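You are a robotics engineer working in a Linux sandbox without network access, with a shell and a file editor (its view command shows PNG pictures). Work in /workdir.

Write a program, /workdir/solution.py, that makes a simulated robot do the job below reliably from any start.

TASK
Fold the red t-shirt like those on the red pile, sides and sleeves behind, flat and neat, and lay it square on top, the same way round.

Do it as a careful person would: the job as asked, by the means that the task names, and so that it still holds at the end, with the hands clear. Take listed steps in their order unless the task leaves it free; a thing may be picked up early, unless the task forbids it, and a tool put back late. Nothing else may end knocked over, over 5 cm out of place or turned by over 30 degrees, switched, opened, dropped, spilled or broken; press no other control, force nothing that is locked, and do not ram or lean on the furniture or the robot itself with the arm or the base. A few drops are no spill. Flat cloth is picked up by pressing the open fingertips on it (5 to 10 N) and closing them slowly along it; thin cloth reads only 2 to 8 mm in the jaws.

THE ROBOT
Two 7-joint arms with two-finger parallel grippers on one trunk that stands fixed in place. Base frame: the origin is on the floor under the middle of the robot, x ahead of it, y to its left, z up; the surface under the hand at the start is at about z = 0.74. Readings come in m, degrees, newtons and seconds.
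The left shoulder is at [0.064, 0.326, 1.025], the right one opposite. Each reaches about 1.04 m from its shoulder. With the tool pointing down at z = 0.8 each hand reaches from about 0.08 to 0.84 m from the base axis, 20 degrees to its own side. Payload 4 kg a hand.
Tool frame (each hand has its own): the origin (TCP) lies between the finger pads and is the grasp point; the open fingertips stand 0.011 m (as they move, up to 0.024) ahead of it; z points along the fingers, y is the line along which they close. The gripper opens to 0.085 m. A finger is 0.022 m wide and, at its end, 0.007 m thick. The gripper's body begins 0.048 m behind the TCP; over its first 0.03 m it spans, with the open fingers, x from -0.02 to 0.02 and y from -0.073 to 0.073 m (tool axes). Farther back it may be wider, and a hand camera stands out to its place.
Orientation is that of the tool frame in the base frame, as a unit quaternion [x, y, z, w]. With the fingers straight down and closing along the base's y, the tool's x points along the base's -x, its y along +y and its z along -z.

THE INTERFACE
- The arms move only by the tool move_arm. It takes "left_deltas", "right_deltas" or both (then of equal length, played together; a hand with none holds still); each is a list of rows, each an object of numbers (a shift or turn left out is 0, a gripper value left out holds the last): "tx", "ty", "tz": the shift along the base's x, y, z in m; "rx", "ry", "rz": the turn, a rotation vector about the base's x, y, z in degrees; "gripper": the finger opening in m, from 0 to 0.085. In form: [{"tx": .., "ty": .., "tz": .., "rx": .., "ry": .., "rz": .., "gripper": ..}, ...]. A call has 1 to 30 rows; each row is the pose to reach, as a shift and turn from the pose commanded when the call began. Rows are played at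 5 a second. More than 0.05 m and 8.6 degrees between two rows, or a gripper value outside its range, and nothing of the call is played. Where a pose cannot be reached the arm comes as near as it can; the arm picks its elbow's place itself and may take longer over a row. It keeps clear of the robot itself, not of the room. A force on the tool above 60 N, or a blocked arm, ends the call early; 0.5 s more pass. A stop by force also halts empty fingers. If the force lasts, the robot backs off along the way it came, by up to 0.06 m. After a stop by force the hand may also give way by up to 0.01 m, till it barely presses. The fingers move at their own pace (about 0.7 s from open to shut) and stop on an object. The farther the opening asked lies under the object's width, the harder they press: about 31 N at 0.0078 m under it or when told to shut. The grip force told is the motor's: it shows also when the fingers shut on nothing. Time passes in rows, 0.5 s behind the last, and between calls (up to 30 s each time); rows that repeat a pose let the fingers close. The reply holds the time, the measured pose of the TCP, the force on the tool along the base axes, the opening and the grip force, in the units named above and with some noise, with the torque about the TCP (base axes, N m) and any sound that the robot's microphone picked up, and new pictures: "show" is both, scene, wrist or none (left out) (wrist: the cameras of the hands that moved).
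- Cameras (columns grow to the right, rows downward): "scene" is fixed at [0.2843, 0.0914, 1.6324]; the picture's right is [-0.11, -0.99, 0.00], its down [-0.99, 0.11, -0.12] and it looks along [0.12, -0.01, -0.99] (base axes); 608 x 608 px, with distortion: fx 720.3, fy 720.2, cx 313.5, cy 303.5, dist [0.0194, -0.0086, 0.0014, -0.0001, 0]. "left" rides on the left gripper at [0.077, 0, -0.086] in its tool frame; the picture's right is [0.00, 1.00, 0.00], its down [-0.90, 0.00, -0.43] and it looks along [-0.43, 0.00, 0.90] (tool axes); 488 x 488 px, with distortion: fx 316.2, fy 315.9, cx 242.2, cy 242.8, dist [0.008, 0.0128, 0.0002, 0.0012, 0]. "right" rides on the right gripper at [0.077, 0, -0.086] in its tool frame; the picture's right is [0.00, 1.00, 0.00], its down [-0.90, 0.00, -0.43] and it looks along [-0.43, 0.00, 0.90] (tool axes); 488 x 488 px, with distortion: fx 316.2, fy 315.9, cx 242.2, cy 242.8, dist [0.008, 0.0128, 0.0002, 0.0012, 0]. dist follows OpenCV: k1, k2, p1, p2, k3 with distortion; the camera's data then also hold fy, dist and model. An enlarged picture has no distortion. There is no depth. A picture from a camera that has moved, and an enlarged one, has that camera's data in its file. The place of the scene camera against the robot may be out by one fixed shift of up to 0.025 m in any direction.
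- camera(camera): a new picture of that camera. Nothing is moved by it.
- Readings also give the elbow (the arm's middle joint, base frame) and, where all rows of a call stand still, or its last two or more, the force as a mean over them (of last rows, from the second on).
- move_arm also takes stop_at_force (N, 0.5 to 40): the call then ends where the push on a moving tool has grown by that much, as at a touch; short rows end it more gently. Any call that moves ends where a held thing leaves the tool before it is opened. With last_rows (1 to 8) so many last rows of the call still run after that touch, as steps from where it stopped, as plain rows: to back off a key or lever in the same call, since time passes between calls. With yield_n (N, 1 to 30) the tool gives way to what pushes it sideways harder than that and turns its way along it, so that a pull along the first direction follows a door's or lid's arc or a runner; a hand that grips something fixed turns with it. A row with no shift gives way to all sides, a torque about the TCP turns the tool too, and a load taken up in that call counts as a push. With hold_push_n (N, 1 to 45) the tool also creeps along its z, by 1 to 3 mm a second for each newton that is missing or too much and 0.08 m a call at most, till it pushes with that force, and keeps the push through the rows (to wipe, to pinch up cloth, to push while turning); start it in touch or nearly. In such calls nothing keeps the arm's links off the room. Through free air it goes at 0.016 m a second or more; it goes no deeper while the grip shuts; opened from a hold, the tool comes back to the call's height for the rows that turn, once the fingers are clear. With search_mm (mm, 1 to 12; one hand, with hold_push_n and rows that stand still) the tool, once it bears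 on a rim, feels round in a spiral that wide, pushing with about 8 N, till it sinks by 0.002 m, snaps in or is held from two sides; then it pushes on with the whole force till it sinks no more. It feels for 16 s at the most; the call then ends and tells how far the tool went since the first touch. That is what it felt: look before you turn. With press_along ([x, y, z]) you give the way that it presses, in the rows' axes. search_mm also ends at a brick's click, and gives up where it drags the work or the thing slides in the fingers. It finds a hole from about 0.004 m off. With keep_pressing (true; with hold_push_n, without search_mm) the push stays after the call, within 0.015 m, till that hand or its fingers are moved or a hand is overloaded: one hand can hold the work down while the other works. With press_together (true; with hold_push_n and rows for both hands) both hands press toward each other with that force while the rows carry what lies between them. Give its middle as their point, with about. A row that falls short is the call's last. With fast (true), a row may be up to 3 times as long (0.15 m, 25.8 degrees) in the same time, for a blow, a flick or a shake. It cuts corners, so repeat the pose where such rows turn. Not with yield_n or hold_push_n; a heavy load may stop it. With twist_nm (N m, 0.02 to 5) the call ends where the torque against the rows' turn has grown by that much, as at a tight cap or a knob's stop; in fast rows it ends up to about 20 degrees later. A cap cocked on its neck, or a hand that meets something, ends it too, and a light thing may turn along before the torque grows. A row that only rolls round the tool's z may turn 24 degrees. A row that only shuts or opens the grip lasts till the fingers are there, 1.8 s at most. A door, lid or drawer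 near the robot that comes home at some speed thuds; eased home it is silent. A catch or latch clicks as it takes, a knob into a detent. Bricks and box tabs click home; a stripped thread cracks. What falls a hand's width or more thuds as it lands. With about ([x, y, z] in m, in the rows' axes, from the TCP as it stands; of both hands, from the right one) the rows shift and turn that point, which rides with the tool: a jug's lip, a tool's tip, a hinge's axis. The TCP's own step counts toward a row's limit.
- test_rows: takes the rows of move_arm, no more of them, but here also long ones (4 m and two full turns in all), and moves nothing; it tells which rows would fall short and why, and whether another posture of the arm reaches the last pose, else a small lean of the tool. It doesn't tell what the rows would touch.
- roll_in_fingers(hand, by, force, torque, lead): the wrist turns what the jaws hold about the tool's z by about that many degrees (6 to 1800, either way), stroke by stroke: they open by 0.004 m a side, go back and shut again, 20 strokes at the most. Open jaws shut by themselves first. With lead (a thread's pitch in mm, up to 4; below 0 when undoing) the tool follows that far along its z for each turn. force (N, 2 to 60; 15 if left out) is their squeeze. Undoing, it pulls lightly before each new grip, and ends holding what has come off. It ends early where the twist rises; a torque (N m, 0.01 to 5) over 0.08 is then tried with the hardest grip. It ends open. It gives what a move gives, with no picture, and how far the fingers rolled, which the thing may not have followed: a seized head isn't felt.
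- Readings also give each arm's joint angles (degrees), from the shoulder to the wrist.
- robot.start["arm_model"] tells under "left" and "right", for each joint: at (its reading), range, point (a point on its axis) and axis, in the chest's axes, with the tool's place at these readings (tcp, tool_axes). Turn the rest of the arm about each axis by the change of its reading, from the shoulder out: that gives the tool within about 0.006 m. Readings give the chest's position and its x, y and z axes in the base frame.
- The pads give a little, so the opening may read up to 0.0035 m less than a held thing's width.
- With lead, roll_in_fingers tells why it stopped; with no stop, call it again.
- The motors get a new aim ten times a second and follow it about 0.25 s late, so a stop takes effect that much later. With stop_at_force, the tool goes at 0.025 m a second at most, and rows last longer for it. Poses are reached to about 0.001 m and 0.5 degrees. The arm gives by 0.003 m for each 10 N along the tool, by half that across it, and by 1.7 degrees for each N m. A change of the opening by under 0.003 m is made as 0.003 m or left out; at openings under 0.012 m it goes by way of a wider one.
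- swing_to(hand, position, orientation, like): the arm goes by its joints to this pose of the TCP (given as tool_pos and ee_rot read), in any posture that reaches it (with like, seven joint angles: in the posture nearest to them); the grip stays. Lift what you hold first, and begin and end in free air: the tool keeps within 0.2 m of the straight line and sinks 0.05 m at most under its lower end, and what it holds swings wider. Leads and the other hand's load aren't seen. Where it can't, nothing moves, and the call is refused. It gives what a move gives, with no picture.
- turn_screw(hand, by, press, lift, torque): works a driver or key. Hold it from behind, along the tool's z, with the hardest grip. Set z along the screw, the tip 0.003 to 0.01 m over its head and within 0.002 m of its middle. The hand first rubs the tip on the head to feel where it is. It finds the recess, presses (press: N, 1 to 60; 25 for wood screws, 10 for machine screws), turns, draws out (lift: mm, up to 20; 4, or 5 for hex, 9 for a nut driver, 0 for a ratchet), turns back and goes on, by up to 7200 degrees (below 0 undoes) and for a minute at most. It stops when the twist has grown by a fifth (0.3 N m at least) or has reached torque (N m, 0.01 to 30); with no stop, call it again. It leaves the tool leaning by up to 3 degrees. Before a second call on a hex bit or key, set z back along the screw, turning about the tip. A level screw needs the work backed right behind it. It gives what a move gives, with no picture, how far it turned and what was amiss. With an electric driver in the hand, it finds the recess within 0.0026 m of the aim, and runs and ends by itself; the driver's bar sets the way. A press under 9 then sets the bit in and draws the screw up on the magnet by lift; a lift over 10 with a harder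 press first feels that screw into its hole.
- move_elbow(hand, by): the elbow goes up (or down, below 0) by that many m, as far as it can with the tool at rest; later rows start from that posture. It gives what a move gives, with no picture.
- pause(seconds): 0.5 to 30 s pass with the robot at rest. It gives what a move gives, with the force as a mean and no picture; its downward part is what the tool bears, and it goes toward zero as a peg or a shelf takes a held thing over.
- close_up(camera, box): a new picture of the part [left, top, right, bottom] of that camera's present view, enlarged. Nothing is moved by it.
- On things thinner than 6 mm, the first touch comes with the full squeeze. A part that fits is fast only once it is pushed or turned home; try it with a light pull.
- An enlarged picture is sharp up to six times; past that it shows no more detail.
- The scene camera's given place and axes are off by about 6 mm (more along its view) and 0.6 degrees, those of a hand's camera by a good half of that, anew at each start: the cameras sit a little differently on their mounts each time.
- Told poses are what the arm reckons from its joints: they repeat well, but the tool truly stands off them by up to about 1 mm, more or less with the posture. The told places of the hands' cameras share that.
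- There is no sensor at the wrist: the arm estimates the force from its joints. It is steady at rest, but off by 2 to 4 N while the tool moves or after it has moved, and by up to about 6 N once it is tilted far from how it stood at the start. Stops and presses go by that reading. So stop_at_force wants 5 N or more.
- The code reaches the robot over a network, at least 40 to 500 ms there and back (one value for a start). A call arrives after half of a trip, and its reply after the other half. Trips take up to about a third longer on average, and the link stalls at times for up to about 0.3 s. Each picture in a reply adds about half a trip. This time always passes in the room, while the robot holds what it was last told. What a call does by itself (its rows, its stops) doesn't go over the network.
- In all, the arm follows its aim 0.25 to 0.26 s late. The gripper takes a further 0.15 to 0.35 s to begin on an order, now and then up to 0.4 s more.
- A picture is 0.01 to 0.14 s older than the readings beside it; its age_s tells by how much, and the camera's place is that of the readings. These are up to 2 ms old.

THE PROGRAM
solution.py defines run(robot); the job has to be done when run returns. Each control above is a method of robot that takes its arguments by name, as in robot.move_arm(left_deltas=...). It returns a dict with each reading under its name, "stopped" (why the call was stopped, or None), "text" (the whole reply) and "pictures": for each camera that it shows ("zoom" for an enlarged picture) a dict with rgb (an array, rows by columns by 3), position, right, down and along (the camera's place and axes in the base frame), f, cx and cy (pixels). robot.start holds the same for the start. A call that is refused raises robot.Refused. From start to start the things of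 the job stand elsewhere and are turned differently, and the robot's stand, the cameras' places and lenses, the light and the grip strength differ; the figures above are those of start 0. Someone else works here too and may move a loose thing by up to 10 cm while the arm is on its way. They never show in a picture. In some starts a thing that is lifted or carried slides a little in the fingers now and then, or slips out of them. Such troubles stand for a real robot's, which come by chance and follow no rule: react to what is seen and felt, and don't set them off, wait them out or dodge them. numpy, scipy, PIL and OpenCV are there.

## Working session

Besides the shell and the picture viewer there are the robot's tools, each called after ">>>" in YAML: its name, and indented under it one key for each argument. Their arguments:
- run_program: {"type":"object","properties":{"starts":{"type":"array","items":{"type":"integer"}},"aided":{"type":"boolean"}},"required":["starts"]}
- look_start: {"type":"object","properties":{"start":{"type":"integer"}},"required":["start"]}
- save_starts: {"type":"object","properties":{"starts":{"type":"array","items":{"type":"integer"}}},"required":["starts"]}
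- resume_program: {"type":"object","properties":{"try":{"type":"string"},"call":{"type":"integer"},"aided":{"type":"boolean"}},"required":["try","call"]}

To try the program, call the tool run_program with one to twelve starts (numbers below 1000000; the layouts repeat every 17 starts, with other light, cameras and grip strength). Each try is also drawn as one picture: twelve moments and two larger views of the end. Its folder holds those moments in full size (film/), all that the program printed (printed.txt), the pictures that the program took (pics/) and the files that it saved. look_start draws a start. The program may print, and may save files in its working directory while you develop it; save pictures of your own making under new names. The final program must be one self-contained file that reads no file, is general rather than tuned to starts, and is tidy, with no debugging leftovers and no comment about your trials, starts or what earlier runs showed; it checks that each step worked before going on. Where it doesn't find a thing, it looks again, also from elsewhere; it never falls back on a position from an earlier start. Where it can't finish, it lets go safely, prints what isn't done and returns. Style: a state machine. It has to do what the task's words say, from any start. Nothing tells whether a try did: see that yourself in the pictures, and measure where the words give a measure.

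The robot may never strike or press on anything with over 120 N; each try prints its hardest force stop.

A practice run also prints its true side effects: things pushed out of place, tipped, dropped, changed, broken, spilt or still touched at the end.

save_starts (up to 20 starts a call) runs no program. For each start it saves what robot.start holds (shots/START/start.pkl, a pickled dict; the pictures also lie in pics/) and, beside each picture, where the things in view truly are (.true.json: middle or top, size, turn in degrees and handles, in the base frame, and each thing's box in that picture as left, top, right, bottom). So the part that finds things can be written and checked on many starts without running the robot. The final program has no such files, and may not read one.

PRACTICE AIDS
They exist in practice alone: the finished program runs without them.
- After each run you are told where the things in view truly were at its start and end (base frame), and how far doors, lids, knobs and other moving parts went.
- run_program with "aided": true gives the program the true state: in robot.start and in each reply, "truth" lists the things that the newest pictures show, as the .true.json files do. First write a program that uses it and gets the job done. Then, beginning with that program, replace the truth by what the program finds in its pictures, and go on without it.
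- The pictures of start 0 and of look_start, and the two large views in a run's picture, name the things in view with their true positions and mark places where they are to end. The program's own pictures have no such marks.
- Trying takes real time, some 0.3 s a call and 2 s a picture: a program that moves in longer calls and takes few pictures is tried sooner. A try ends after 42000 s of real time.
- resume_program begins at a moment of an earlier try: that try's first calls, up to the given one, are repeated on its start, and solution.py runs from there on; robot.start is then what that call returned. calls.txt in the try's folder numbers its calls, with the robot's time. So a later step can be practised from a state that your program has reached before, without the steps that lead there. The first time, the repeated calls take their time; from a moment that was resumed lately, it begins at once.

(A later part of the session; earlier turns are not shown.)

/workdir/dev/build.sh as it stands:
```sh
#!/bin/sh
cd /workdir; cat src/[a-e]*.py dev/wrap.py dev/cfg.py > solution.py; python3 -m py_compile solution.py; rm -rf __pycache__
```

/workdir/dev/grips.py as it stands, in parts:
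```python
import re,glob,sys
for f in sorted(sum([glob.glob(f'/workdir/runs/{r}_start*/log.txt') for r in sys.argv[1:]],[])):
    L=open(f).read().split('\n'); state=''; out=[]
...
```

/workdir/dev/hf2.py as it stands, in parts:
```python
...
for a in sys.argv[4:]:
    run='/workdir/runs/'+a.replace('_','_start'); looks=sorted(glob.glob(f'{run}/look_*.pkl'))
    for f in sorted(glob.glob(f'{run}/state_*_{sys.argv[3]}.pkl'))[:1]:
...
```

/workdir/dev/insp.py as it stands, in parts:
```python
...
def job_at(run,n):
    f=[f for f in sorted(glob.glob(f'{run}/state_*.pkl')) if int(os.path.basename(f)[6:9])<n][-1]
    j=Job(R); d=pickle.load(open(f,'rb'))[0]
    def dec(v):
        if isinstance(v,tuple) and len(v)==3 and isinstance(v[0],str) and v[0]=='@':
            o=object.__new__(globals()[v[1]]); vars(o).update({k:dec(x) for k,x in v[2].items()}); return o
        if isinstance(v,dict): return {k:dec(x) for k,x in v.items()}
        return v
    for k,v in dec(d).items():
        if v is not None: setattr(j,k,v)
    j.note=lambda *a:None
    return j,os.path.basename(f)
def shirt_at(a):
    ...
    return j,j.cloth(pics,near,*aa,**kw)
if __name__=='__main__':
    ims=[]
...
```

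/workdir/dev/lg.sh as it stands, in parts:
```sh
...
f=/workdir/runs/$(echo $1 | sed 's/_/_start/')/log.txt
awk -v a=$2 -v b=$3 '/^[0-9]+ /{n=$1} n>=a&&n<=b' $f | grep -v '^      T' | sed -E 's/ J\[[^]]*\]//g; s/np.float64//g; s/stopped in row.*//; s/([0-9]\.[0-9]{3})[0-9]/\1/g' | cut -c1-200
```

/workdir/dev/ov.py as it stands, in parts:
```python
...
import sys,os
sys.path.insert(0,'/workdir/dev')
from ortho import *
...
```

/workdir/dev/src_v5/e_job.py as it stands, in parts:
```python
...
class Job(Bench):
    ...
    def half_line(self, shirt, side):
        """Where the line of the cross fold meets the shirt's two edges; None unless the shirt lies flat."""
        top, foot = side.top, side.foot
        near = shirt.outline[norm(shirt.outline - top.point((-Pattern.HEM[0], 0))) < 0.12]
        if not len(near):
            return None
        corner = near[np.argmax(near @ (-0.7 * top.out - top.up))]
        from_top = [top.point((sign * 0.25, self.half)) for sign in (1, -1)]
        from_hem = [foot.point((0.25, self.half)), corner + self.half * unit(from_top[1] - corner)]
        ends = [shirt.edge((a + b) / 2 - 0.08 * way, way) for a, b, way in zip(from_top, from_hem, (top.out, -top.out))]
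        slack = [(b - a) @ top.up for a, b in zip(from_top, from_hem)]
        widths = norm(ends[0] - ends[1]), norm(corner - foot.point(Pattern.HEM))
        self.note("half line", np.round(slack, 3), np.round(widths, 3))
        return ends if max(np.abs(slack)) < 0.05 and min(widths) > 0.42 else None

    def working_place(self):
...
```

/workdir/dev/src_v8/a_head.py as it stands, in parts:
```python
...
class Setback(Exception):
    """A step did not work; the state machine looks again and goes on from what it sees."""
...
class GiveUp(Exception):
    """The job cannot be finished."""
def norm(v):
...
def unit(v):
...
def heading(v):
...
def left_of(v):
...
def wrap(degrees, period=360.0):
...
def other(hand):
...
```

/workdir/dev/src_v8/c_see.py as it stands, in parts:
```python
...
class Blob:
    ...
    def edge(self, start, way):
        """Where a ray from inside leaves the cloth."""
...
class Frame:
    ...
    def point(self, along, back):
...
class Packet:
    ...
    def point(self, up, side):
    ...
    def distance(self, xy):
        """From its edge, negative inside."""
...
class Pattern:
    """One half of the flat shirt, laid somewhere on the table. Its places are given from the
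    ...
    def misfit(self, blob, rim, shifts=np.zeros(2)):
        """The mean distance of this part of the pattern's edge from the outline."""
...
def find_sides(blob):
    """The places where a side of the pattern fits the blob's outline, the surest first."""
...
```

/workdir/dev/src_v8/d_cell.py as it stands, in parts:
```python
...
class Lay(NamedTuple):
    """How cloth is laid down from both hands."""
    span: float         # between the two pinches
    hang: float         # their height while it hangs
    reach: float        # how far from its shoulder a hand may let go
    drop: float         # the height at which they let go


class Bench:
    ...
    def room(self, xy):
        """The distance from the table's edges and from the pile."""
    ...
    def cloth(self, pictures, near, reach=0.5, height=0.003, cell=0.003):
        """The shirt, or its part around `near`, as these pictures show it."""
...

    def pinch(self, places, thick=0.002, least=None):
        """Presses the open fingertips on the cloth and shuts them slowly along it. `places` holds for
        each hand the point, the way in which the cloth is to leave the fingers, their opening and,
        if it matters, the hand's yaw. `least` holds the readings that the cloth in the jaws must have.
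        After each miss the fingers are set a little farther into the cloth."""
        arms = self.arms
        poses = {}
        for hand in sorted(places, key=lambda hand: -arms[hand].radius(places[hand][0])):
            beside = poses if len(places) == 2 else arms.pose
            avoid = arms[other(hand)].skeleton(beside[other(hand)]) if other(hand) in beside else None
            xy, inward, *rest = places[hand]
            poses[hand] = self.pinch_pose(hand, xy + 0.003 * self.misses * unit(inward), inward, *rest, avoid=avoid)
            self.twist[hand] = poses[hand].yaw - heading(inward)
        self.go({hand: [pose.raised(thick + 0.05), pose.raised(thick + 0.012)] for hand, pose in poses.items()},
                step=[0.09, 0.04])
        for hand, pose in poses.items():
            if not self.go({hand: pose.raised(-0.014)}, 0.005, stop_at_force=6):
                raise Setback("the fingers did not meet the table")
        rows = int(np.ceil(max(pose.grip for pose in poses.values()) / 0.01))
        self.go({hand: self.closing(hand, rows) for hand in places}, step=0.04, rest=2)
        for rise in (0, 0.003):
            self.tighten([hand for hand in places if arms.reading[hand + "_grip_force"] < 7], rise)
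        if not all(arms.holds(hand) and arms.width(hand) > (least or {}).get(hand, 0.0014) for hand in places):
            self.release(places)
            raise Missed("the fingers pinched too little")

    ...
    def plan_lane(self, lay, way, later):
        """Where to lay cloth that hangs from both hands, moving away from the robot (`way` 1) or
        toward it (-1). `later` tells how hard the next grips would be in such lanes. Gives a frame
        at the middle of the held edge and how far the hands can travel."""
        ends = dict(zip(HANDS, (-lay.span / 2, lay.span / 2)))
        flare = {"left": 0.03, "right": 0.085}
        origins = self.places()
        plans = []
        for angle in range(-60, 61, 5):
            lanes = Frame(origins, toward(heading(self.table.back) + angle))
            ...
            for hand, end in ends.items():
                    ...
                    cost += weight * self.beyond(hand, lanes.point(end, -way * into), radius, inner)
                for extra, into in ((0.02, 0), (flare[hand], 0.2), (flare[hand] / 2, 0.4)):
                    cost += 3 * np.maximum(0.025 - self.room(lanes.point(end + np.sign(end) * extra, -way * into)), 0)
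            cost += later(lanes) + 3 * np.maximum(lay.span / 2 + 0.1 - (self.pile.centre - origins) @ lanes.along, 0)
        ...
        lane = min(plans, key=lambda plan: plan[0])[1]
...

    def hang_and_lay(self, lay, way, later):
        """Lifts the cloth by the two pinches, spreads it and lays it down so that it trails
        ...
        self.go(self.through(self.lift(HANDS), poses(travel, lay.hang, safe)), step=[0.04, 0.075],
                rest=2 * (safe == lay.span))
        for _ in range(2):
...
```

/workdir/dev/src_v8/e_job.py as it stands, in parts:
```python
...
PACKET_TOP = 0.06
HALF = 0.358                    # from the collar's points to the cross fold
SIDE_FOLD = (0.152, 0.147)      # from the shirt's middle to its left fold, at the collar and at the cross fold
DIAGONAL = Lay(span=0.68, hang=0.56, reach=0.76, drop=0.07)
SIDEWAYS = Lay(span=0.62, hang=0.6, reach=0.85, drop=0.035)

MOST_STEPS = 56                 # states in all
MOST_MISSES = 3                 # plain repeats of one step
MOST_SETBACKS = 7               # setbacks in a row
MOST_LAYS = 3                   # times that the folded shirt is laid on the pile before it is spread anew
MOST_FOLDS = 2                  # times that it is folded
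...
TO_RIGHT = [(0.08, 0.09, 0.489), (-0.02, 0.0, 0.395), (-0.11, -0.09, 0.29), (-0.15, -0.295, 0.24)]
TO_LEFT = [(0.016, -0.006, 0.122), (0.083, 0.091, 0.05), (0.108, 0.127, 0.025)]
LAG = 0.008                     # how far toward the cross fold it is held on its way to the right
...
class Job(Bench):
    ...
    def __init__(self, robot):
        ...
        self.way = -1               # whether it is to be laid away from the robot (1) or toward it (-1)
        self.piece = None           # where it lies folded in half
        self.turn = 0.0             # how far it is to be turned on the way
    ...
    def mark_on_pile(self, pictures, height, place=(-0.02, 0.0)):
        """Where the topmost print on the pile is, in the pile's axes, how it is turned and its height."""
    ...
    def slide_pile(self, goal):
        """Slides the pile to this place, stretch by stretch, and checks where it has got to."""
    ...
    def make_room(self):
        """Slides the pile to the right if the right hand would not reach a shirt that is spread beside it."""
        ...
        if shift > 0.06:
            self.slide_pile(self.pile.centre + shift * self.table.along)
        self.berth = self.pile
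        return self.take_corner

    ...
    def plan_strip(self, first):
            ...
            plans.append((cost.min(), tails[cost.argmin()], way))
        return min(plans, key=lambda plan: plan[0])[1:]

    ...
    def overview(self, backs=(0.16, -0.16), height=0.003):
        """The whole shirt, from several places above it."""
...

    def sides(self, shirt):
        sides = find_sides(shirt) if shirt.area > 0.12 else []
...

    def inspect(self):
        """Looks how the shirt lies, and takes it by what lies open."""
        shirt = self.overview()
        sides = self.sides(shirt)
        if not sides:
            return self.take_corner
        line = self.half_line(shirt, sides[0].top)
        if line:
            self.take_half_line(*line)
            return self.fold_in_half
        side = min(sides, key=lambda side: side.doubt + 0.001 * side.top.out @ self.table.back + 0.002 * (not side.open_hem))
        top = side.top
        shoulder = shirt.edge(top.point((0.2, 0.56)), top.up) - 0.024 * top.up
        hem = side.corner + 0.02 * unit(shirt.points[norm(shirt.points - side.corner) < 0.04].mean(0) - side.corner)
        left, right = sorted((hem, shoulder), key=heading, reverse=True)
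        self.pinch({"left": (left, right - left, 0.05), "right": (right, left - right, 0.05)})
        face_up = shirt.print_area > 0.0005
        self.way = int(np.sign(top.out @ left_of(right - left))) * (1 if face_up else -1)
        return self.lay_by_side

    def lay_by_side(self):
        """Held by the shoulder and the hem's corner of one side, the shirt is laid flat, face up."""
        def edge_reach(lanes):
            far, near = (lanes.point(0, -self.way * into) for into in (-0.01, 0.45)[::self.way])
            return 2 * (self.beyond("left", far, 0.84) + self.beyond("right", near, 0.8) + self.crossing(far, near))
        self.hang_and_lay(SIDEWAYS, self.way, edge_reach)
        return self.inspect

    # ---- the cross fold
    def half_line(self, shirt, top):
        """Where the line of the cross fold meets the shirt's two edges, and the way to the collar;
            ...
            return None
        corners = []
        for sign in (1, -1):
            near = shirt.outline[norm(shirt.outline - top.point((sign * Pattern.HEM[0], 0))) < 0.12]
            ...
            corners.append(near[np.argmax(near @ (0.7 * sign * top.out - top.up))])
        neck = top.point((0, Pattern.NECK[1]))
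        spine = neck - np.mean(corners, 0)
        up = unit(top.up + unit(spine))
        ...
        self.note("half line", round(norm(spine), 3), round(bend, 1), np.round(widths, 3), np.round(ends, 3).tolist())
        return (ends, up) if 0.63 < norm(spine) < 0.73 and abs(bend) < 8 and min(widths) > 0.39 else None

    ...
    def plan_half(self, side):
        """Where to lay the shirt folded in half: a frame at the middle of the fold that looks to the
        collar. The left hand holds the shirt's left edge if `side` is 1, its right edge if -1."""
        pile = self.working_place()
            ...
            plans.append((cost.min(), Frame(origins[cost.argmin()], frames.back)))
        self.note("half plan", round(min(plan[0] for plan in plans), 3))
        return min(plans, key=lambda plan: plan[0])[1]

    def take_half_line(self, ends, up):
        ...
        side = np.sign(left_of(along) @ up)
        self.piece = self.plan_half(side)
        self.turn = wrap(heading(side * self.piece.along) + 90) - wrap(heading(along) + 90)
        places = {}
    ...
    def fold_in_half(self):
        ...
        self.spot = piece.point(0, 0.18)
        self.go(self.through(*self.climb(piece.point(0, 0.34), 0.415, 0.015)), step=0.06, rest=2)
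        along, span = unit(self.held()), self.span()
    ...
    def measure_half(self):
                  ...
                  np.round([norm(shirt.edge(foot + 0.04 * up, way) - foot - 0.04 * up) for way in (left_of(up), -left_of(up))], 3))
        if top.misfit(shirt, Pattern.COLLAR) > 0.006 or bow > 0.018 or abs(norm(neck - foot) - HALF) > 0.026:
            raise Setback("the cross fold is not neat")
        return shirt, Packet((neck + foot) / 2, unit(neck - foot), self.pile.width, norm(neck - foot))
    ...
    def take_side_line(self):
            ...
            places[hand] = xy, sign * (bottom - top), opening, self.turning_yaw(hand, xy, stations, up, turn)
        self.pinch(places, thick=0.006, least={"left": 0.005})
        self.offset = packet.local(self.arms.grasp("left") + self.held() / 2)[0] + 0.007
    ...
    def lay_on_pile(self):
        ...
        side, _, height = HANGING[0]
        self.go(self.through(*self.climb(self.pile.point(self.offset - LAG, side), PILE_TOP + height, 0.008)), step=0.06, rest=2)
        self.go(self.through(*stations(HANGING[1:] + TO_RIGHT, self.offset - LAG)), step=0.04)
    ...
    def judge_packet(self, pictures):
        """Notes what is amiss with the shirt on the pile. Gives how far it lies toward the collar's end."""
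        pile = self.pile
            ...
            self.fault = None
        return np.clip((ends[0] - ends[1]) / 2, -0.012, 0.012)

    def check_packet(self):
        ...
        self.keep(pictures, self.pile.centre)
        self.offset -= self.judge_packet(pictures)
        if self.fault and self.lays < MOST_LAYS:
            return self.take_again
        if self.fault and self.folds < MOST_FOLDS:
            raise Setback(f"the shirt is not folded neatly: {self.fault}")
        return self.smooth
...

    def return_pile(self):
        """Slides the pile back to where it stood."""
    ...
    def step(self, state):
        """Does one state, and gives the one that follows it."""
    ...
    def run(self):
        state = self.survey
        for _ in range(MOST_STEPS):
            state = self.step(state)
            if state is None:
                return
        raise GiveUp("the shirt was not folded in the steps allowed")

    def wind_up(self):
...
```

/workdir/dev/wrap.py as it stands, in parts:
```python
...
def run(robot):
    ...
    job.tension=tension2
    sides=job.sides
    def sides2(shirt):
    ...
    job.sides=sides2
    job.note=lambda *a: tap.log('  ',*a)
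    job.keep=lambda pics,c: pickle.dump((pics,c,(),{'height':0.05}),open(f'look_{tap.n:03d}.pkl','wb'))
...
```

View /workdir/o.png

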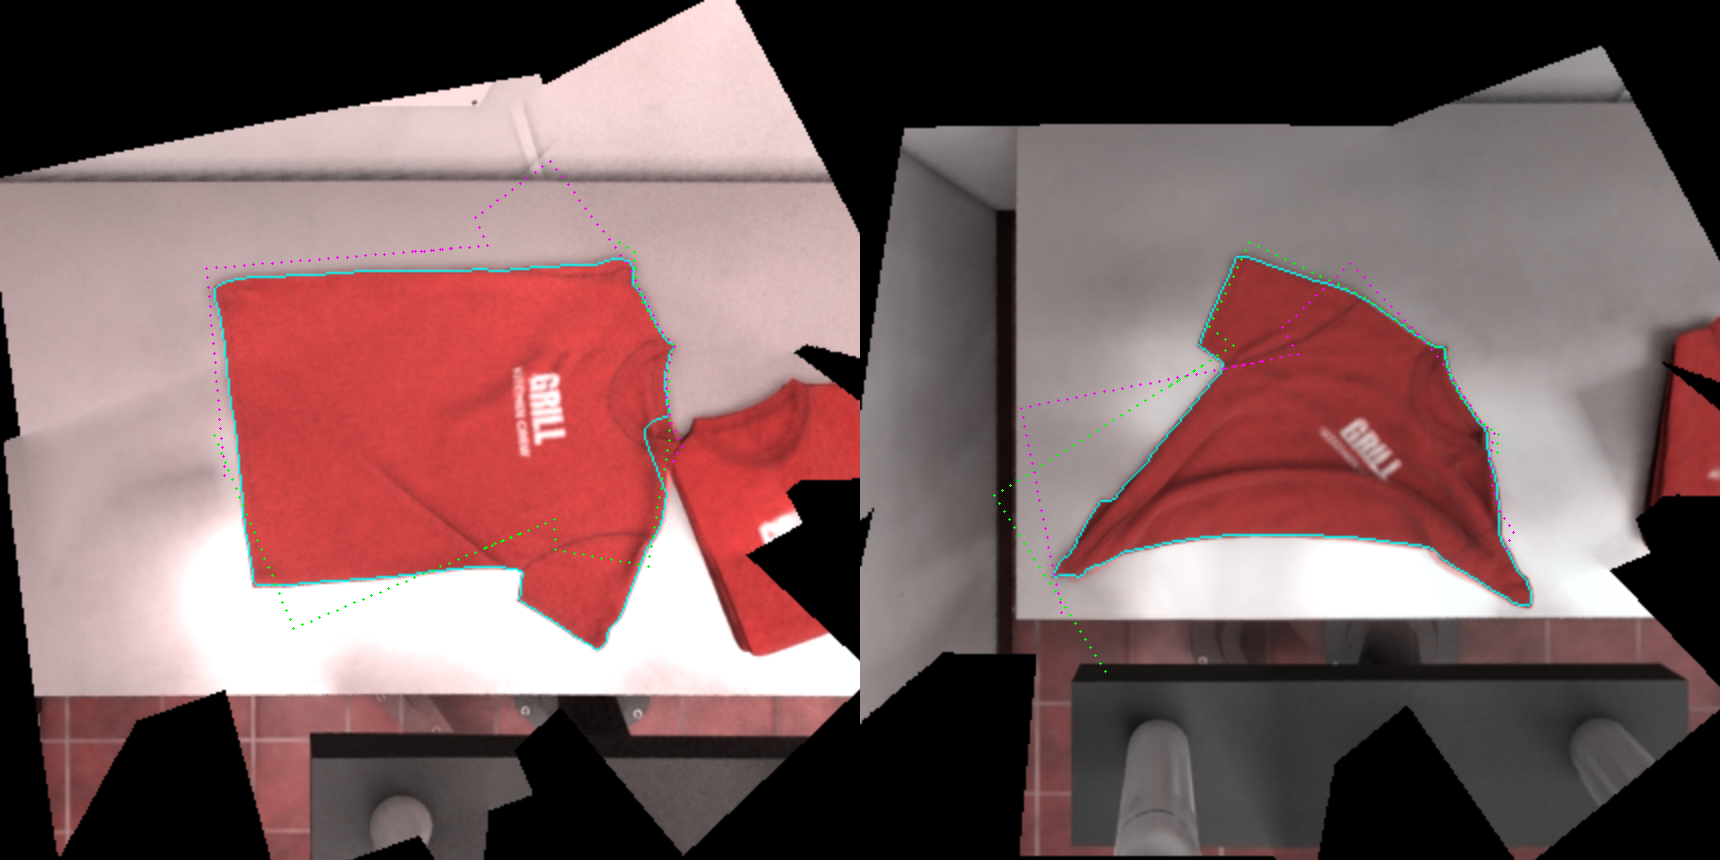

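```bash
cd /workdir; grep -l 'lane 0.62 -1' runs/01[4-8]*/log.txt runs/02*/log.txt | while read f; do echo "--- $f"; grep -E '^==|sides|half|lane 0.62|SETB|END' $f | cut -c1-150| awk '/^==/{printf "%s ", $2; next}{print "\n   " $0}' | grep -v '^$' | head -24; done; grep -c 'lane 0.62 1' runs/01[6-8]*/log.txt | grep -v ':0' | wc -l
```

```text
--- runs/021_start60/log.txt
survey make_room take_corner take_opposite lay_diagonal inspect 
      sides [(11.4, False, -58, 32), (16.4, False, -79, 11), (19.5, False, 80, 170)] print 0.0046 area 0.182
take_corner take_opposite lay_diagonal inspect 
      sides [(4.5, False, 46, -44), (14.0, False, 67, -23), (18.1, False, -53, 37)] print 0.0 area 0.215
lay_by_side 
      lane 0.62 -1 [0.319 0.128] 0 travel 0.6
inspect 
      sides [(3.8, True, 91, 1), (11.2, True, 91, -179), (14.2, True, 72, 162)] print 0.0067 area 0.303
      half line 0.688 0.4 [0.438 0.429] [[0.301, 0.143], [0.739, 0.156]]
      half plan 0.002
fold_in_half fetch_pile 
      half 103 0.002 0.001 [0.357 0.022] [0.282 0.315 0.342 0.359 0.335 0.311] [0.209 0.24 ]
take_side_line 
      half 103 0.002 0.0009 [0.356 0.02 ] [0.282 0.314 0.342 0.359 0.333 0.31 ] [0.209 0.24 ]
lay_on_pile check_packet smooth check_pile return_pile 
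0
```

```bash
cd /workdir; cat > dev/flat.py <<'E'
import sys; sys.path.insert(0,'/workdir/dev'); sys.argv=sys.argv[:1]+['x']+sys.argv[1:]
exec(open('/workdir/dev/insp.py').read().split("if __name__")[0])
import re
out=[]
for run in sorted(sum([glob.glob(f'/workdir/runs/{r}_start*') for r in sys.argv[2:]],[])):
    S=sorted(glob.glob(run+'/state_*.pkl')); looks=sorted(int(f[-7:-4]) for f in glob.glob(run+'/look_*.pkl'))
    for i,f in enumerate(S):
        if f.endswith('_inspect.pkl') and S[i-1].endswith('lay_by_side.pkl'):
            n=int(os.path.basename(f)[6:9]); m=int(os.path.basename(S[i+1])[6:9]) if i+1<len(S) else 999
            l=[x for x in looks if n<x<=m]
            if l: out.append(os.path.basename(run).replace('_start','_')+f':{l[-1]}')
print(*out)
E
python3 dev/flat.py 016 017 018 021 > /tmp/flats; cat /tmp/flats; python3 dev/ov.py o.png 8 0.46 0.0042 $(cat /tmp/flats)
```

```text
016_10:33 016_11:33 016_12:32 016_16:32 016_2:33 016_5:32 016_5:42 016_8:32 016_9:32 018_34:32 018_37:32 018_39:34 018_40:32 018_42:34 018_46:32 018_47:32 018_48:34 018_50:32 021_51:32 021_52:36 021_53:35 021_54:32 021_55:33 021_56:34 021_57:36 021_58:37 021_59:32 021_60:53 021_61:32 021_62:31
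```

View /workdir/o.png

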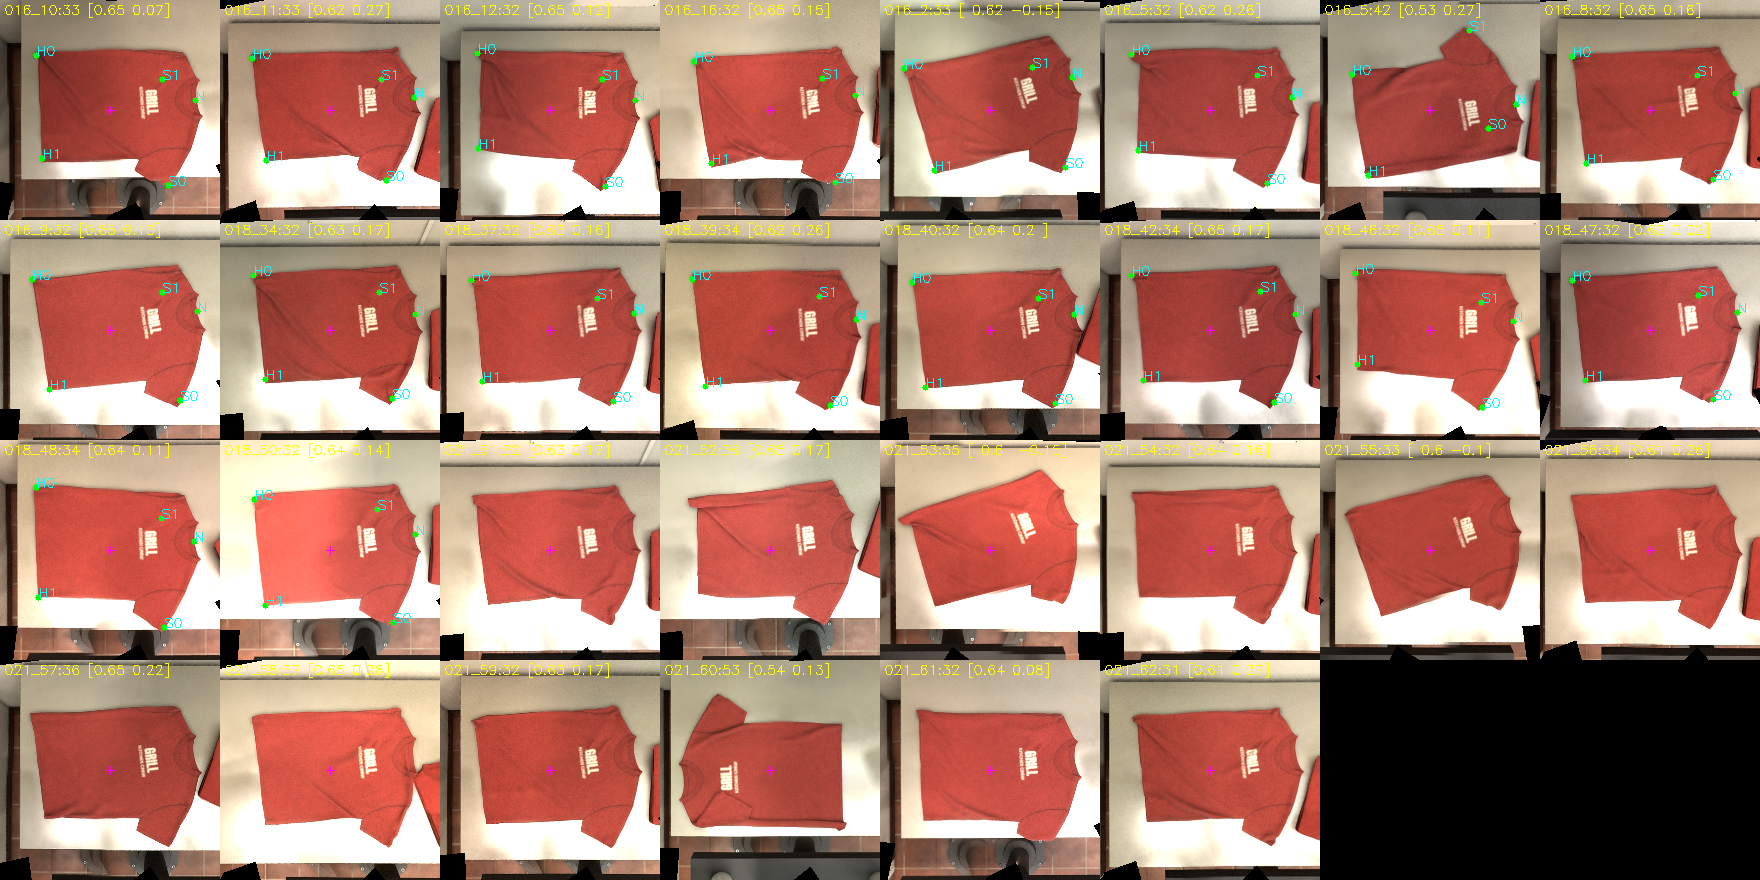

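```bash
cd /workdir; python3 dev/grips.py 015 016 017 018 021 -v | grep -E '/[0-6]\b|SLIP' | cut -c1-150 | head -70; grep -B12 -A2 'SETBACK' runs/016_start1/log.txt | grep -v '  T ' | head -14 | cut -c1-140;  grep -B12 -A2 'SETBACK' runs/016_start4/log.txt | grep -v '  T ' | head -14 | cut -c1-140
```

```text
   take_cor 8s l:7.1/4>6.8/3>0.0/15 SLIP
   take_opp 8s r:7.9/3>7.9/3>4.9/25
   take_sid 13s l:8.4/28>8.0/27 r:5.6/4>5.6/4>5.6/4
   inspect 13s l:7.1/6>3.7/36>3.7/35 r:3.7/36>3.7/36>3.2/36
   take_sid 9s l:8.7/8>8.5/6>8.5/5 r:6.9/6>4.4/36>4.4/36
   take_cor 8s l:6.4/3>6.4/2>0.0/17 SLIP
   inspect 8s l:6.4/11 r:8.5/2>4.0/17
   take_cor 12s l:8.1/2>3.1/21>2.8/19
   take_opp 8s r:6.5/5>4.3/39>4.3/40
   inspect 13s l:8.0/4>8.0/3>2.9/22 r:3.5/29>3.2/28
   take_sid 9s l:6.4/23>35.2/0 r:4.5/4>4.5/4>35.5/0
   take_sid 10s l:10.9/28>10.4/26>9.9/26 r:6.1/6>3.5/28>3.5/29
   take_cor 8s l:7.3/4>5.7/5>4.1/20
   inspect 4s l:35.6/0>85.3/0>85.3/0 r:34.8/0>85.3/0>85.3/0
   inspect 3s l:35.1/0>85.3/0>85.3/0 r:35.1/0>85.3/0>85.3/0
   inspect 4s l:35.1/0>85.3/0>85.3/0 r:35.1/0>85.3/0>85.3/0
   inspect 3s l:35.1/0>84.8/0>84.8/0 r:35.1/0>85.3/0>85.3/0
   take_sid 9s l:8.5/7>8.1/6>8.1/5 r:6.7/12>6.3/10>5.9/10
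   take_cor 8s l:6.8/4>5.1/6>4.4/22
   take_cor 8s l:8.4/3>4.0/7>4.0/7
   take_sid 10s l:6.5/36>6.5/35>6.5/35 r:7.2/10>6.8/7>6.5/5
   take_opp 8s l:8.8/2>5.3/9>4.4/25
   take_cor 8s l:7.2/5>4.8/6>4.0/22
   inspect 9s l:4.0/7>4.0/6>4.0/7 r:4.5/8>4.0/7>4.0/6
   take_sid 9s l:8.2/18 r:8.2/6>7.1/10>6.1/24
   take_cor 8s l:7.6/4>4.0/9>3.6/20
   inspect 9s l:8.9/3>6.0/2>3.6/19 r:3.6/20
   take_sid 10s l:4.9/42>35.0/0>84.7/0 r:6.5/12>35.3/0>85.1/0
   take_sid 10s l:9.0/7>8.3/6>8.3/6 r:7.0/13>6.7/12>6.7/11
   take_cor 8s l:6.8/4>4.7/6>3.1/28
   take_sid 9s l:7.5/19>7.3/18>7.3/18 r:8.1/9>7.3/7>6.8/6
   take_cor 8s l:7.5/3>5.1/6>3.9/32
   take_sid 9s l:8.4/22 r:7.2/3>5.1/4>5.1/4
   take_cor 8s l:6.0/6>4.1/6>3.2/33
   take_sid 10s l:8.3/4>7.1/9>6.0/33 r:4.4/33
   take_cor 8s l:6.8/6>4.8/8>4.1/38
   take_opp 8s r:6.8/4>3.7/39>3.7/39
   take_sid 10s l:8.5/7>8.2/6>7.5/5 r:6.8/13>6.8/12>6.5/11
   take_sid 9s l:5.2/5>4.0/15>3.6/39 r:2.8/39
   take_sid 10s l:8.8/6>7.2/11>6.0/39 r:5.2/39
   take_cor 8s l:7.1/3>4.8/5>3.2/33
   take_opp 8s r:8.0/5>8.0/1>4.3/33
   take_sid 9s l:8.8/33 r:6.9/5>5.6/12>4.8/33
   inspect 9s l:3.5/7>3.5/6>3.5/6 r:3.8/16>3.8/16>3.8/15
   inspect 8s l:3.5/23>3.5/23>3.5/22 r:4.6/7>4.6/5>4.6/6
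   take_sid 9s l:8.4/13 r:6.3/5>5.6/8>4.9/23
== take_corner
6 24.9s/66 move5 l[0.6135,0.1978,1.1612] w85.3 F[0.1,-0.2,0.6] g0 J[10,31,-8,45,4,95,-2] r[0.3597,-0.6499,1.19] w85.3 F[-0.8,0.5,-1.9] g0 J[
   pinch {'left': ([0.491, 0.257], -15)} {'thick': 0.008}
7 28.4s/121 move6 l[0.4911,0.2544,0.783] w31.9 F[0.7,0.8,-1.1] g0 J[6,39,-6,108,7,34,-1] 
8 30.3s/246 move7F l[0.492,0.257,0.7664] w31.9 F[0.2,0.4,1.2] g0 J[5,41,-6,108,7,32,0] stopped in row 6 (left hand): the force on the tool c
9 38.5s/675 move8 l[0.4924,0.2567,0.7675] w7.1 F[1.6,-0.1,2.2] g4 J[6,41,-5,108,7,32,-1] 
10 39.9s/753 move3 l[0.492,0.2571,0.7678] w6.8 F[2.3,0.6,1.8] g3 J[6,41,-6,108,7,32,0] 
== take_opposite
11 42.0s/855 move14 l[0.4826,0.1982,1.0082] w0.0 F[0.8,-0.3,-0.4] g15 J[8,21,-13,88,5,72,9] stopped in row 4 (left hand): the held thing lef
SETBACK the cloth slipped out of the left hand
12 45.2s/907 move6 l[0.4825,0.1979,1.1075] w34.7 F[1.3,-0.6,-0.9] g0 J[8,18,-14,74,4,88,11] r[0.3601,-0.6492,1.1896] w34.7 F[-0.4,-1.5,-1.2]
== take_corner
7 25.0s/68 move6 l[0.3652,-0.2661,1.1613] w85.2 F[-0.7,-1.4,0.0] g0 J[57,44,-26,26,22,94,-6] r[0.3607,-0.6502,1.1886] w85.2 F[-2.1,-2.0,-0.3
   pinch {'left': ([0.281, -0.323], -8)} {'thick': 0.008}
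8 27.7s/101 move6 l[0.2808,-0.3242,0.7829] w31.6 F[0.3,-1.0,0.8] g0 J[70,68,-4,39,4,73,-64] 
9 29.5s/176 move7F l[0.2818,-0.3241,0.7664] w31.6 F[-0.1,-0.1,3.1] g0 J[70,69,-4,40,4,71,-65] stopped in row 6 (left hand): the force on the
10 37.3s/652 move8 l[0.281,-0.3237,0.7671] w6.4 F[0.2,-1.0,4.7] g3 J[70,69,-4,39,4,72,-64] 
11 38.4s/723 move3 l[0.2817,-0.3242,0.7672] w6.4 F[-0.4,-0.4,3.8] g2 J[70,69,-4,39,4,72,-65] 
== take_opposite
12 39.8s/802 move13 l[0.3107,-0.3161,0.9854] w0.0 F[0.6,-1.0,-1.3] g17 J[67,56,-6,27,5,91,-48] stopped in row 4 (left hand): the held thing 
SETBACK the cloth slipped out of the left hand
13 41.7s/847 move6 l[0.309,-0.3118,1.0842] w34.8 F[-0.3,-1.6,-1.5] g0 J[68,49,-5,25,4,93,-52] r[0.36,-0.6505,1.1897] w35.6 F[-1.7,1.3,-0.9] 
```

```bash
cd /workdir; python3 - <<'E'
def sub(s,a,b,n=1):
    assert s.count(a)>=1,a
    if n==1: assert s.count(a)==1,a
    return s.replace(a,b)
p='src/d_cell.py'; s=open(p).read()
s=sub(s,'''    drop: float         # the height at which they let go
''','''    drop: float         # the height at which they let go
    collar: str         # the hand beside which the collar stands out
''')
s=sub(s,'''    def pinch(self, places, thick=0.002, least=None):''','''    def pinch(self, places, thick=0.002, least=None, firm=7):''')
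s=sub(s,'''if it matters, the hand's yaw. `least` holds the readings that the cloth in the jaws must have.
        After each miss the fingers are set a little farther into the cloth."""''','''if it matters, the hand's yaw. `least` holds the readings that the cloth in the jaws must have,
        and `firm` is the grip force that will do. After each miss the fingers go a little farther in."""''')
s=sub(s,'''_grip_force"] < 7], rise)''','''_grip_force"] < firm], rise)''')
s=sub(s,'''        flare = {"left": 0.03, "right": 0.085}''','''        flare = {lay.collar: 0.085, other(lay.collar): 0.03}''')
s=sub(s,'''((0.02, 0), (flare[hand], 0.2), (flare[hand] / 2, 0.4)):
                    cost += 3 * np.maximum(0.025 - self.room(lanes.point(end + np.sign(end) * extra, -way * into)), 0)''',
'''((0.02, 0), (flare[hand], 0.2), (flare[hand], 0.29), (flare[hand] / 2, 0.4)):
                    cost += 3 * np.maximum(0.025 - self.room(lanes.point(end + np.sign(end) * extra, -way * into)), 0)''')
s=sub(s,"rest=2 * (safe == lay.span))","rest=3 * (safe == lay.span))")
open(p,'w').write(s)

p='src/e_job.py'; s=open(p).read()
s=sub(s,"HALF = 0.358 ","HALF = 0.353 ")
s=sub(s,"SIDE_FOLD = (0.152, 0.147)","SIDE_FOLD = (0.149, 0.147)")
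s=sub(s,"(0.016, -0.006, 0.122), (0.083, 0.091, 0.05), (0.108, 0.127, 0.025)","(0.014, -0.006, 0.121), (0.08, 0.091, 0.05), (0.105, 0.127, 0.025)")
s=sub(s,"drop=0.07)",'drop=0.07, collar="right")')
s=sub(s,"drop=0.035)",'drop=0.035, collar="right")')
s=sub(s,"MOST_STEPS = 56                 # states in all\n","MOST_SECONDS = 800              # for the whole job\n")
s=sub(s,'''        self.piece = None           # where''','''        self.shoulder = "right"     # the hand that holds its shoulder
        self.taken_face_up = True   # if not, the held sleeve comes to lie on its front
        self.piece = None           # where''')
s=sub(s,'''            self.slide_pile(self.pile.centre + shift * self.table.along)
        self.berth = self.pile
''','''            self.slide_pile(self.pile.centre + min(shift + 0.04, shifts[-1]) * self.table.along)
        self.berth = self.pile
        if min(self.plan_half(side)[0] for side in (1, -1)) > 0.6:
            raise GiveUp("too little of the table lies in reach of both hands")
''')
a=s.index('    def sides(self'); b=s.index('    def lay_by_side')
s=s[:a]+'''    def inspect(self):
        """Looks how the shirt lies, and takes it by what lies open."""
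        shirt = self.overview()
        sides = find_sides(shirt) if shirt.area > 0.12 else []
        for side in sides:
            line = self.taken_face_up and side.doubt < 0.018 and self.half_line(shirt, side.top)
            if line:
                self.take_half_line(*line)
                return self.fold_in_half
        sides = [side for side in sides if side.doubt < (0.014 if side.open_hem else 0.0108)]
        if not sides:
            return self.take_corner
        self.take_side(shirt, min(sides, key=lambda side: side.doubt + 0.001 * side.top.out @ self.table.back
                                  + 0.002 * (not side.open_hem)))
        return self.lay_by_side

    def take_side(self, shirt, side):
        """Takes the shoulder and the hem's corner of one side."""
        top = side.top
        shoulder = shirt.edge(top.point((0.2, 0.56)), top.up) - 0.024 * top.up
        hem = side.corner + 0.02 * unit(shirt.points[norm(shirt.points - side.corner) < 0.04].mean(0) - side.corner)
        left, right = sorted((hem, shoulder), key=heading, reverse=True)
        self.pinch({"left": (left, right - left, 0.05), "right": (right, left - right, 0.05)})
        self.shoulder = "left" if left is shoulder else "right"
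        self.taken_face_up = shirt.print_area > 0.0005
        self.way = int(np.sign(top.out @ left_of(right - left))) * (1 if self.taken_face_up else -1)

'''+s[b:]
s=sub(s,"self.hang_and_lay(SIDEWAYS, self.way, edge_reach)","self.hang_and_lay(SIDEWAYS._replace(collar=self.shoulder), self.way, edge_reach)")
a=s.index('        corners = []\n'); b=s.index('        neck = top.point((0, Pattern.NECK[1]))\n        spine')
s=s[:a]+'''        if norm(shirt.print_points.mean(0) - top.point((0, Pattern.PRINT))) > 0.035:
            return None
        corners = [shirt.outline[np.argmax(shirt.outline @ (0.7 * sign * top.out - top.up))] for sign in (1, -1)]
'''+s[b:]
s=sub(s,'''        collar. The left hand holds the shirt's left edge if `side` is 1, its right edge if -1."""''','''        collar, after a measure of how awkward that is. The left hand holds the shirt's left edge if
        `side` is 1, its right edge if -1."""''')
s=sub(s,'''        self.note("half plan", round(min(plan[0] for plan in plans), 3))
        return min(plans, key=lambda plan: plan[0])[1]''','''        return min(plans, key=lambda plan: plan[0])''')
s=sub(s,"self.piece = self.plan_half(side)\n","self.piece = self.plan_half(side)[1]\n")
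s=sub(s,"0.415, 0.015)), step=0.06, rest=2)","0.415, 0.015)), step=0.06, rest=3)")
s=sub(s,"PILE_TOP + height, 0.008)), step=0.06, rest=2)","PILE_TOP + height, 0.008)), step=0.06, rest=3)")
s=sub(s,'''        if top.misfit(shirt, Pattern.COLLAR) > 0.006 or bow > 0.018 or abs(norm(neck - foot) - HALF) > 0.026:
''','''        if (top.misfit(shirt, Pattern.COLLAR) > 0.006 or bow > 0.018 or not -0.02 < norm(neck - foot) - HALF < 0.03
                or abs((neck - foot) @ left_of(up)) > 0.035):
''')
s=sub(s,'least={"left": 0.005})','least={"left": 0.0055}, firm=4)')
s=sub(s,'''Gives how far it lies toward the collar's end."""''','''Gives how far it overhangs at both ends."""''')
s=sub(s,"        return np.clip((ends[0] - ends[1]) / 2, -0.012, 0.012)\n","        return ends\n")
s=sub(s,'''        self.offset -= self.judge_packet(pictures)
        if self.fault and self.lays < MOST_LAYS:
            return self.take_again
''','''        ends = self.judge_packet(pictures)
        self.offset -= np.clip((ends[0] - ends[1]) / 2, -0.012, 0.012)
        if self.fault and self.lays < MOST_LAYS and ends.sum() < 0.042:
            return self.take_again
''')
s=sub(s,'''        self.judge_packet(pictures)
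        self.packet_mark = self.mark_on_pile(pictures, PACKET_TOP)
''','''        self.judge_packet(pictures)
        if self.fault and self.folds < MOST_FOLDS:
            return self.take_off
        self.packet_mark = self.mark_on_pile(pictures, PACKET_TOP)
''')
s=sub(s,'''    def return_pile(self):''','''    def take_off(self):
        """Takes hold of a shirt that has come undone on the pile, so that it can be spread anew."""
        self.pinch({"right": self.loose_end}, thick=PACKET_TOP + 0.005)
        raise Setback(f"the shirt is not folded neatly: {self.fault}")

    def return_pile(self):''')
s=sub(s,'''        for _ in range(MOST_STEPS):
            state = self.step(state)
            if state is None:
                return
        raise GiveUp("the shirt was not folded in the steps allowed")
''','''        while state:
            if self.arms.reading["time_s"] > MOST_SECONDS:
                raise GiveUp("the shirt was not folded in the time allowed")
            state = self.step(state)
''')
open(p,'w').write(s)
p='dev/wrap.py'; s=open(p).read()
a=s.index('    sides=job.sides'); b=s.index('    job.note=')
s=s[:a]+s[b:]
open(p,'w').write(s)
E
sh dev/build.sh; cat dev/plans.py; cat > /tmp/t1.py <<'E'
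exec(open('/workdir/dev/insp.py').read().split("if __name__")[0])
for a in open('/tmp/flats').read().split():
    j,b=shirt_at(a); j.print_area=j.print_area or 0.0074; N=[]; j.note=lambda *x:N.append(x)
    out=[]
    for s in find_sides(b):
        if s.doubt<0.018:
            N.clear(); l=j.half_line(b,s.top); out.append(f"[{s.doubt*1000:.1f} {heading(s.top.up):.0f} pr{norm(b.print_points.mean(0)-s.top.point((0,Pattern.PRINT))):.3f} {'OK' if l else 'no'} {N[0][1:4] if N else ''}]".replace('np.float64','').replace('array',''))
            if l: break
    print(a,*out)
E
python3 /tmp/t1.py
```

```text
exec(open('/workdir/dev/layouts.py').read())
for k in map(int,sys.argv[1:]):
    j=job_for(k); out=[]
    def sl(goal,j=j): print('   slide',(goal-j.pile.centre).round(2)); j.pile=j.pile.moved(goal-j.pile.centre)
    j.slide_pile=sl; j.make_room()
    tail,way=j.plan_strip('left')
    got=[]
    def hl(lay,way,later=lambda l:0): got.append(j.plan_lane(lay,way,later))
    j.hang_and_lay=hl; j.lay_diagonal(); j.way=1; j.lay_by_side()
    (d,td),(s,ts)=got; R_,L_=j.arms['right'],j.arms['left']
    end=tail+0.64*way
    print(f"{k:2} near {j.table.corner.round(2)} strip {tail.round(2)} {heading(way):.0f} endmargin {j.table.margin(end):.2f} rL {L_.radius(end):.2f} | diag {d.corner.round(2)} {heading(d.back):.0f} t{td:.2f} shoulder r {R_.radius(d.point(0.03,0.45)):.2f} Rend margin {j.table.margin(d.point(0.36,0)):.2f} x {d.point(0.34,0)[0]:.2f} | side {s.corner.round(2)} {heading(s.back):.0f} t{ts:.2f} rR {R_.radius(s.point(0.31,0)):.2f} | work {(j.working_place().centre-j.pile.centre).round(2)}")
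016_10:33 [5.8 -85 pr0.007 OK ((0.68), (-2.1), ([0.467, 0.454]))]
016_11:33 [6.3 -84 pr0.005 OK ((0.674), (-1.6), ([0.436, 0.445]))]
016_12:32 [6.5 -86 pr0.006 OK ((0.671), (-3.9), ([0.449, 0.408]))]
016_16:32 [5.8 -81 pr0.006 OK ((0.669), (-2.8), ([0.453, 0.447]))]
016_2:33 [5.0 -73 pr0.007 OK ((0.678), (-1.6), ([0.445, 0.453]))]
016_5:32 [6.1 -84 pr0.011 OK ((0.678), (-3.9), ([0.459, 0.406]))]
016_5:42 [3.5 -80 pr0.002 OK ((0.679), (-2.3), ([0.445, 0.44 ]))]
016_8:32 [5.9 -81 pr0.005 OK ((0.679), (-3.0), ([0.459, 0.445]))]
016_9:32 [5.5 -79 pr0.004 OK ((0.681), (-3.0), ([0.474, 0.462]))]
018_34:32 [6.5 -82 pr0.008 OK ((0.676), (-3.1), ([0.464, 0.445]))]
018_37:32 [5.5 -81 pr0.005 OK ((0.68), (-2.3), ([0.45 , 0.435]))]
018_39:34 [5.0 -85 pr0.006 OK ((0.677), (-1.8), ([0.465, 0.463]))]
018_40:32 [10.4 -85 pr0.025 OK ((0.678), (3.0), ([0.46 , 0.448]))]
018_42:34 [6.3 -80 pr0.007 OK ((0.675), (-4.5), ([0.468, 0.441]))]
018_46:32 [5.9 -88 pr0.009 OK ((0.679), (-2.5), ([0.443, 0.411]))]
018_47:32 [4.7 -82 pr0.004 OK ((0.683), (-1.2), ([0.446, 0.433]))]
018_48:34 [5.1 -87 pr0.003 OK ((0.683), (-2.5), ([0.462, 0.456]))]
018_50:32 [4.7 -82 pr0.005 OK ((0.672), (-2.0), ([0.469, 0.447]))]
021_51:32 [5.3 -81 pr0.003 OK ((0.663), (-3.2), ([0.46 , 0.458]))]
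021_52:36 [6.4 -83 pr0.005 OK ((0.683), (-2.5), ([0.449, 0.392]))]
021_53:35 [6.5 -67 pr0.006 OK ((0.687), (-3.0), ([0.437, 0.398]))]
021_54:32 [5.3 -85 pr0.004 OK ((0.672), (-1.8), ([0.45 , 0.433]))]
021_55:33 [5.1 -71 pr0.007 OK ((0.672), (-0.3), ([0.452, 0.453]))]
021_56:34 [6.2 -81 pr0.007 OK ((0.676), (-4.2), ([0.467, 0.448]))]
021_57:36 [6.9 -81 pr0.007 OK ((0.675), (-4.2), ([0.458, 0.439]))]
021_58:37 [13.4 -68 pr0.089 no ] [14.3 -85 pr0.004 OK ((0.668), (0.1), ([0.451, 0.442]))]
021_59:32 [6.2 -80 pr0.006 OK ((0.673), (-3.5), ([0.466, 0.437]))]
021_60:53 [3.8 91 pr0.008 OK ((0.688), (0.4), ([0.437, 0.429]))]
021_61:32 [7.0 -84 pr0.007 OK ((0.666), (-3.9), ([0.45 , 0.457]))]
021_62:31 [6.0 -81 pr0.003 OK ((0.676), (-3.9), ([0.453, 0.436]))]
```

```bash
cd /workdir; sed -i 's/Pattern.PRINT))) > 0.035/Pattern.PRINT))) > 0.02/; s/min(widths) > 0.39 /min(widths) > 0.385 /' src/e_job.py; sh dev/build.sh; python3 /tmp/t1.py | grep -E '018_40|021_58'; python3 - <<'E'
s=open('/workdir/dev/plans.py').read()
s=s.replace("j.slide_pile=sl; j.make_room()","j.slide_pile=sl; j.spot=j.table.point(0.5,0.25); t0=time.process_time()\n    try: j.make_room()\n    except GiveUp as e: print(k,e,[round(j.plan_half(s)[0],2) for s in (1,-1)]); continue\n    t1=time.process_time()-t0")
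s=s.replace("| work {","gap {min(j.pile.distance(s.point(0.31+f,-i)) for f,i in ((0.085,0.2),(0.085,0.29),(0.04,0.4))):.3f} half {[round(float(j.plan_half(q)[0]),2) for q in (1,-1)]} cpu {t1:.1f} | work {")
open('/workdir/dev/plans.py','w').write(s)
E
(python3 dev/plans.py 0 1 2 3 4 5 6 7 > /tmp/p1 &  python3 dev/plans.py 8 9 10 11 12 13 14 15 16 > /tmp/p2; wait); cat /tmp/p1 /tmp/p2 | sed 's/strip.*| diag/diag/'
```

```text
018_40:32 [10.4 -85 pr0.025 no ] [11.3 -101 pr0.067 no ] [11.4 -82 pr0.001 OK ((0.678), (-1.3), ([0.462, 0.448]))]
021_58:37 [13.4 -68 pr0.089 no ] [14.3 -85 pr0.004 OK ((0.668), (0.1), ([0.451, 0.442]))]
 0 near [0.21 0.69] diag [0.28 0.2 ] -0 t0.56 shoulder r 0.84 Rend margin 0.08 x 0.28 | side [0.85 0.2 ] 5 t0.58 rR 0.85 gap 0.035 half [0.01, 0.0] cpu 0.6 | work [-0.    0.04]
   slide [-0.   -0.25]
 1 near [0.36 0.75] diag [0.39 0.17] -0 t0.56 shoulder r 0.91 Rend margin 0.03 x 0.39 | side [0.87 0.17] 5 t0.58 rR 0.86 gap 0.035 half [0.1, 0.03] cpu 0.6 | work [-0.04  0.19]
 2 near [0.26 0.25] diag [ 0.3  -0.16] 0 t0.56 shoulder r 0.71 Rend margin 0.04 x 0.30 | side [ 0.83 -0.1 ] 15 t0.55 rR 0.85 gap 0.056 half [0.05, 0.01] cpu 0.6 | work [-0.04  0.42]
 3 near [0.21 0.6 ] diag [0.3  0.18] 4 t0.55 shoulder r 0.86 Rend margin 0.12 x 0.32 | side [0.85 0.19] 4 t0.58 rR 0.84 gap 0.036 half [0.01, 0.0] cpu 0.6 | work [-0.01  0.04]
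 4 near [0.2 0.3] diag [ 0.32 -0.12] 0 t0.55 shoulder r 0.74 Rend margin 0.12 x 0.33 | side [ 0.8  -0.04] 16 t0.52 rR 0.82 gap 0.108 half [0.01, 0.01] cpu 0.6 | work [-0.    0.34]
 5 near [0.21 0.7 ] diag [0.27 0.29] -0 t0.56 shoulder r 0.89 Rend margin 0.06 x 0.27 | side [0.83 0.29] 5 t0.59 rR 0.85 gap 0.029 half [0.01, 0.0] cpu 0.6 | work [0. 0.]
 6 near [0.31 0.72] diag [0.34 0.3 ] 0 t0.56 shoulder r 0.94 Rend margin 0.03 x 0.34 | side [0.85 0.29] 10 t0.58 rR 0.90 gap 0.022 half [0.03, 0.0] cpu 0.7 | work [-0.01  0.04]
   slide [ 0.   -0.24]
 7 near [0.25 1.05] diag [0.28 0.36] 0 t0.56 shoulder r 0.94 Rend margin 0.03 x 0.28 | side [0.85 0.37] 15 t0.58 rR 0.96 gap 0.020 half [0.05, 0.01] cpu 0.6 | work [0. 0.]
 8 near [0.25 0.55] diag [0.36 0.16] 0 t0.56 shoulder r 0.88 Rend margin 0.10 x 0.36 | side [0.85 0.19] 5 t0.58 rR 0.85 gap 0.026 half [0.0, 0.0] cpu 0.6 | work [-0.01  0.06]
 9 near [0.26 0.56] diag [0.31 0.14] -0 t0.56 shoulder r 0.83 Rend margin 0.06 x 0.31 | side [0.87 0.15] 5 t0.58 rR 0.85 gap 0.146 half [0.0, 0.0] cpu 0.6 | work [-0.02  0.16]
10 near [0.36 0.45] diag [ 0.39 -0.  ] 0 t0.56 shoulder r 0.83 Rend margin 0.03 x 0.39 | side [0.87 0.07] 0 t0.59 rR 0.81 gap 0.184 half [0.08, 0.05] cpu 0.6 | work [-0.04  0.39]
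11 near [0.21 0.7 ] diag [0.27 0.28] 5 t0.56 shoulder r 0.90 Rend margin 0.09 x 0.30 | side [0.82 0.31] 5 t0.59 rR 0.86 gap 0.030 half [0.01, 0.0] cpu 0.6 | work [0. 0.]
12 near [0.21 0.49] diag [0.36 0.07] 5 t0.49 shoulder r 0.86 Rend margin 0.18 x 0.39 | side [0.85 0.12] 0 t0.59 rR 0.81 gap 0.018 half [0.01, 0.0] cpu 0.6 | work [-0.    0.14]
13 near [0.22 0.4 ] diag [0.34 0.01] -0 t0.53 shoulder r 0.79 Rend margin 0.12 x 0.34 | side [0.85 0.04] 4 t0.54 rR 0.82 gap 0.059 half [0.01, 0.0] cpu 0.6 | work [-0.03  0.17]
14 near [0.3  0.49] diag [0.33 0.1 ] 0 t0.56 shoulder r 0.83 Rend margin 0.03 x 0.33 | side [0.87 0.13] 5 t0.57 rR 0.85 gap 0.025 half [0.01, 0.01] cpu 0.7 | work [-0.01  0.15]
15 too little of the table lies in reach of both hands [np.float64(0.8), np.float64(1.55)]
16 near [0.36 0.65] diag [0.39 0.17] -0 t0.56 shoulder r 0.90 Rend margin 0.03 x 0.38 | side [0.87 0.17] 5 t0.58 rR 0.85 gap 0.033 half [0.04, 0.03] cpu 0.6 | work [-0.03  0.15]
```

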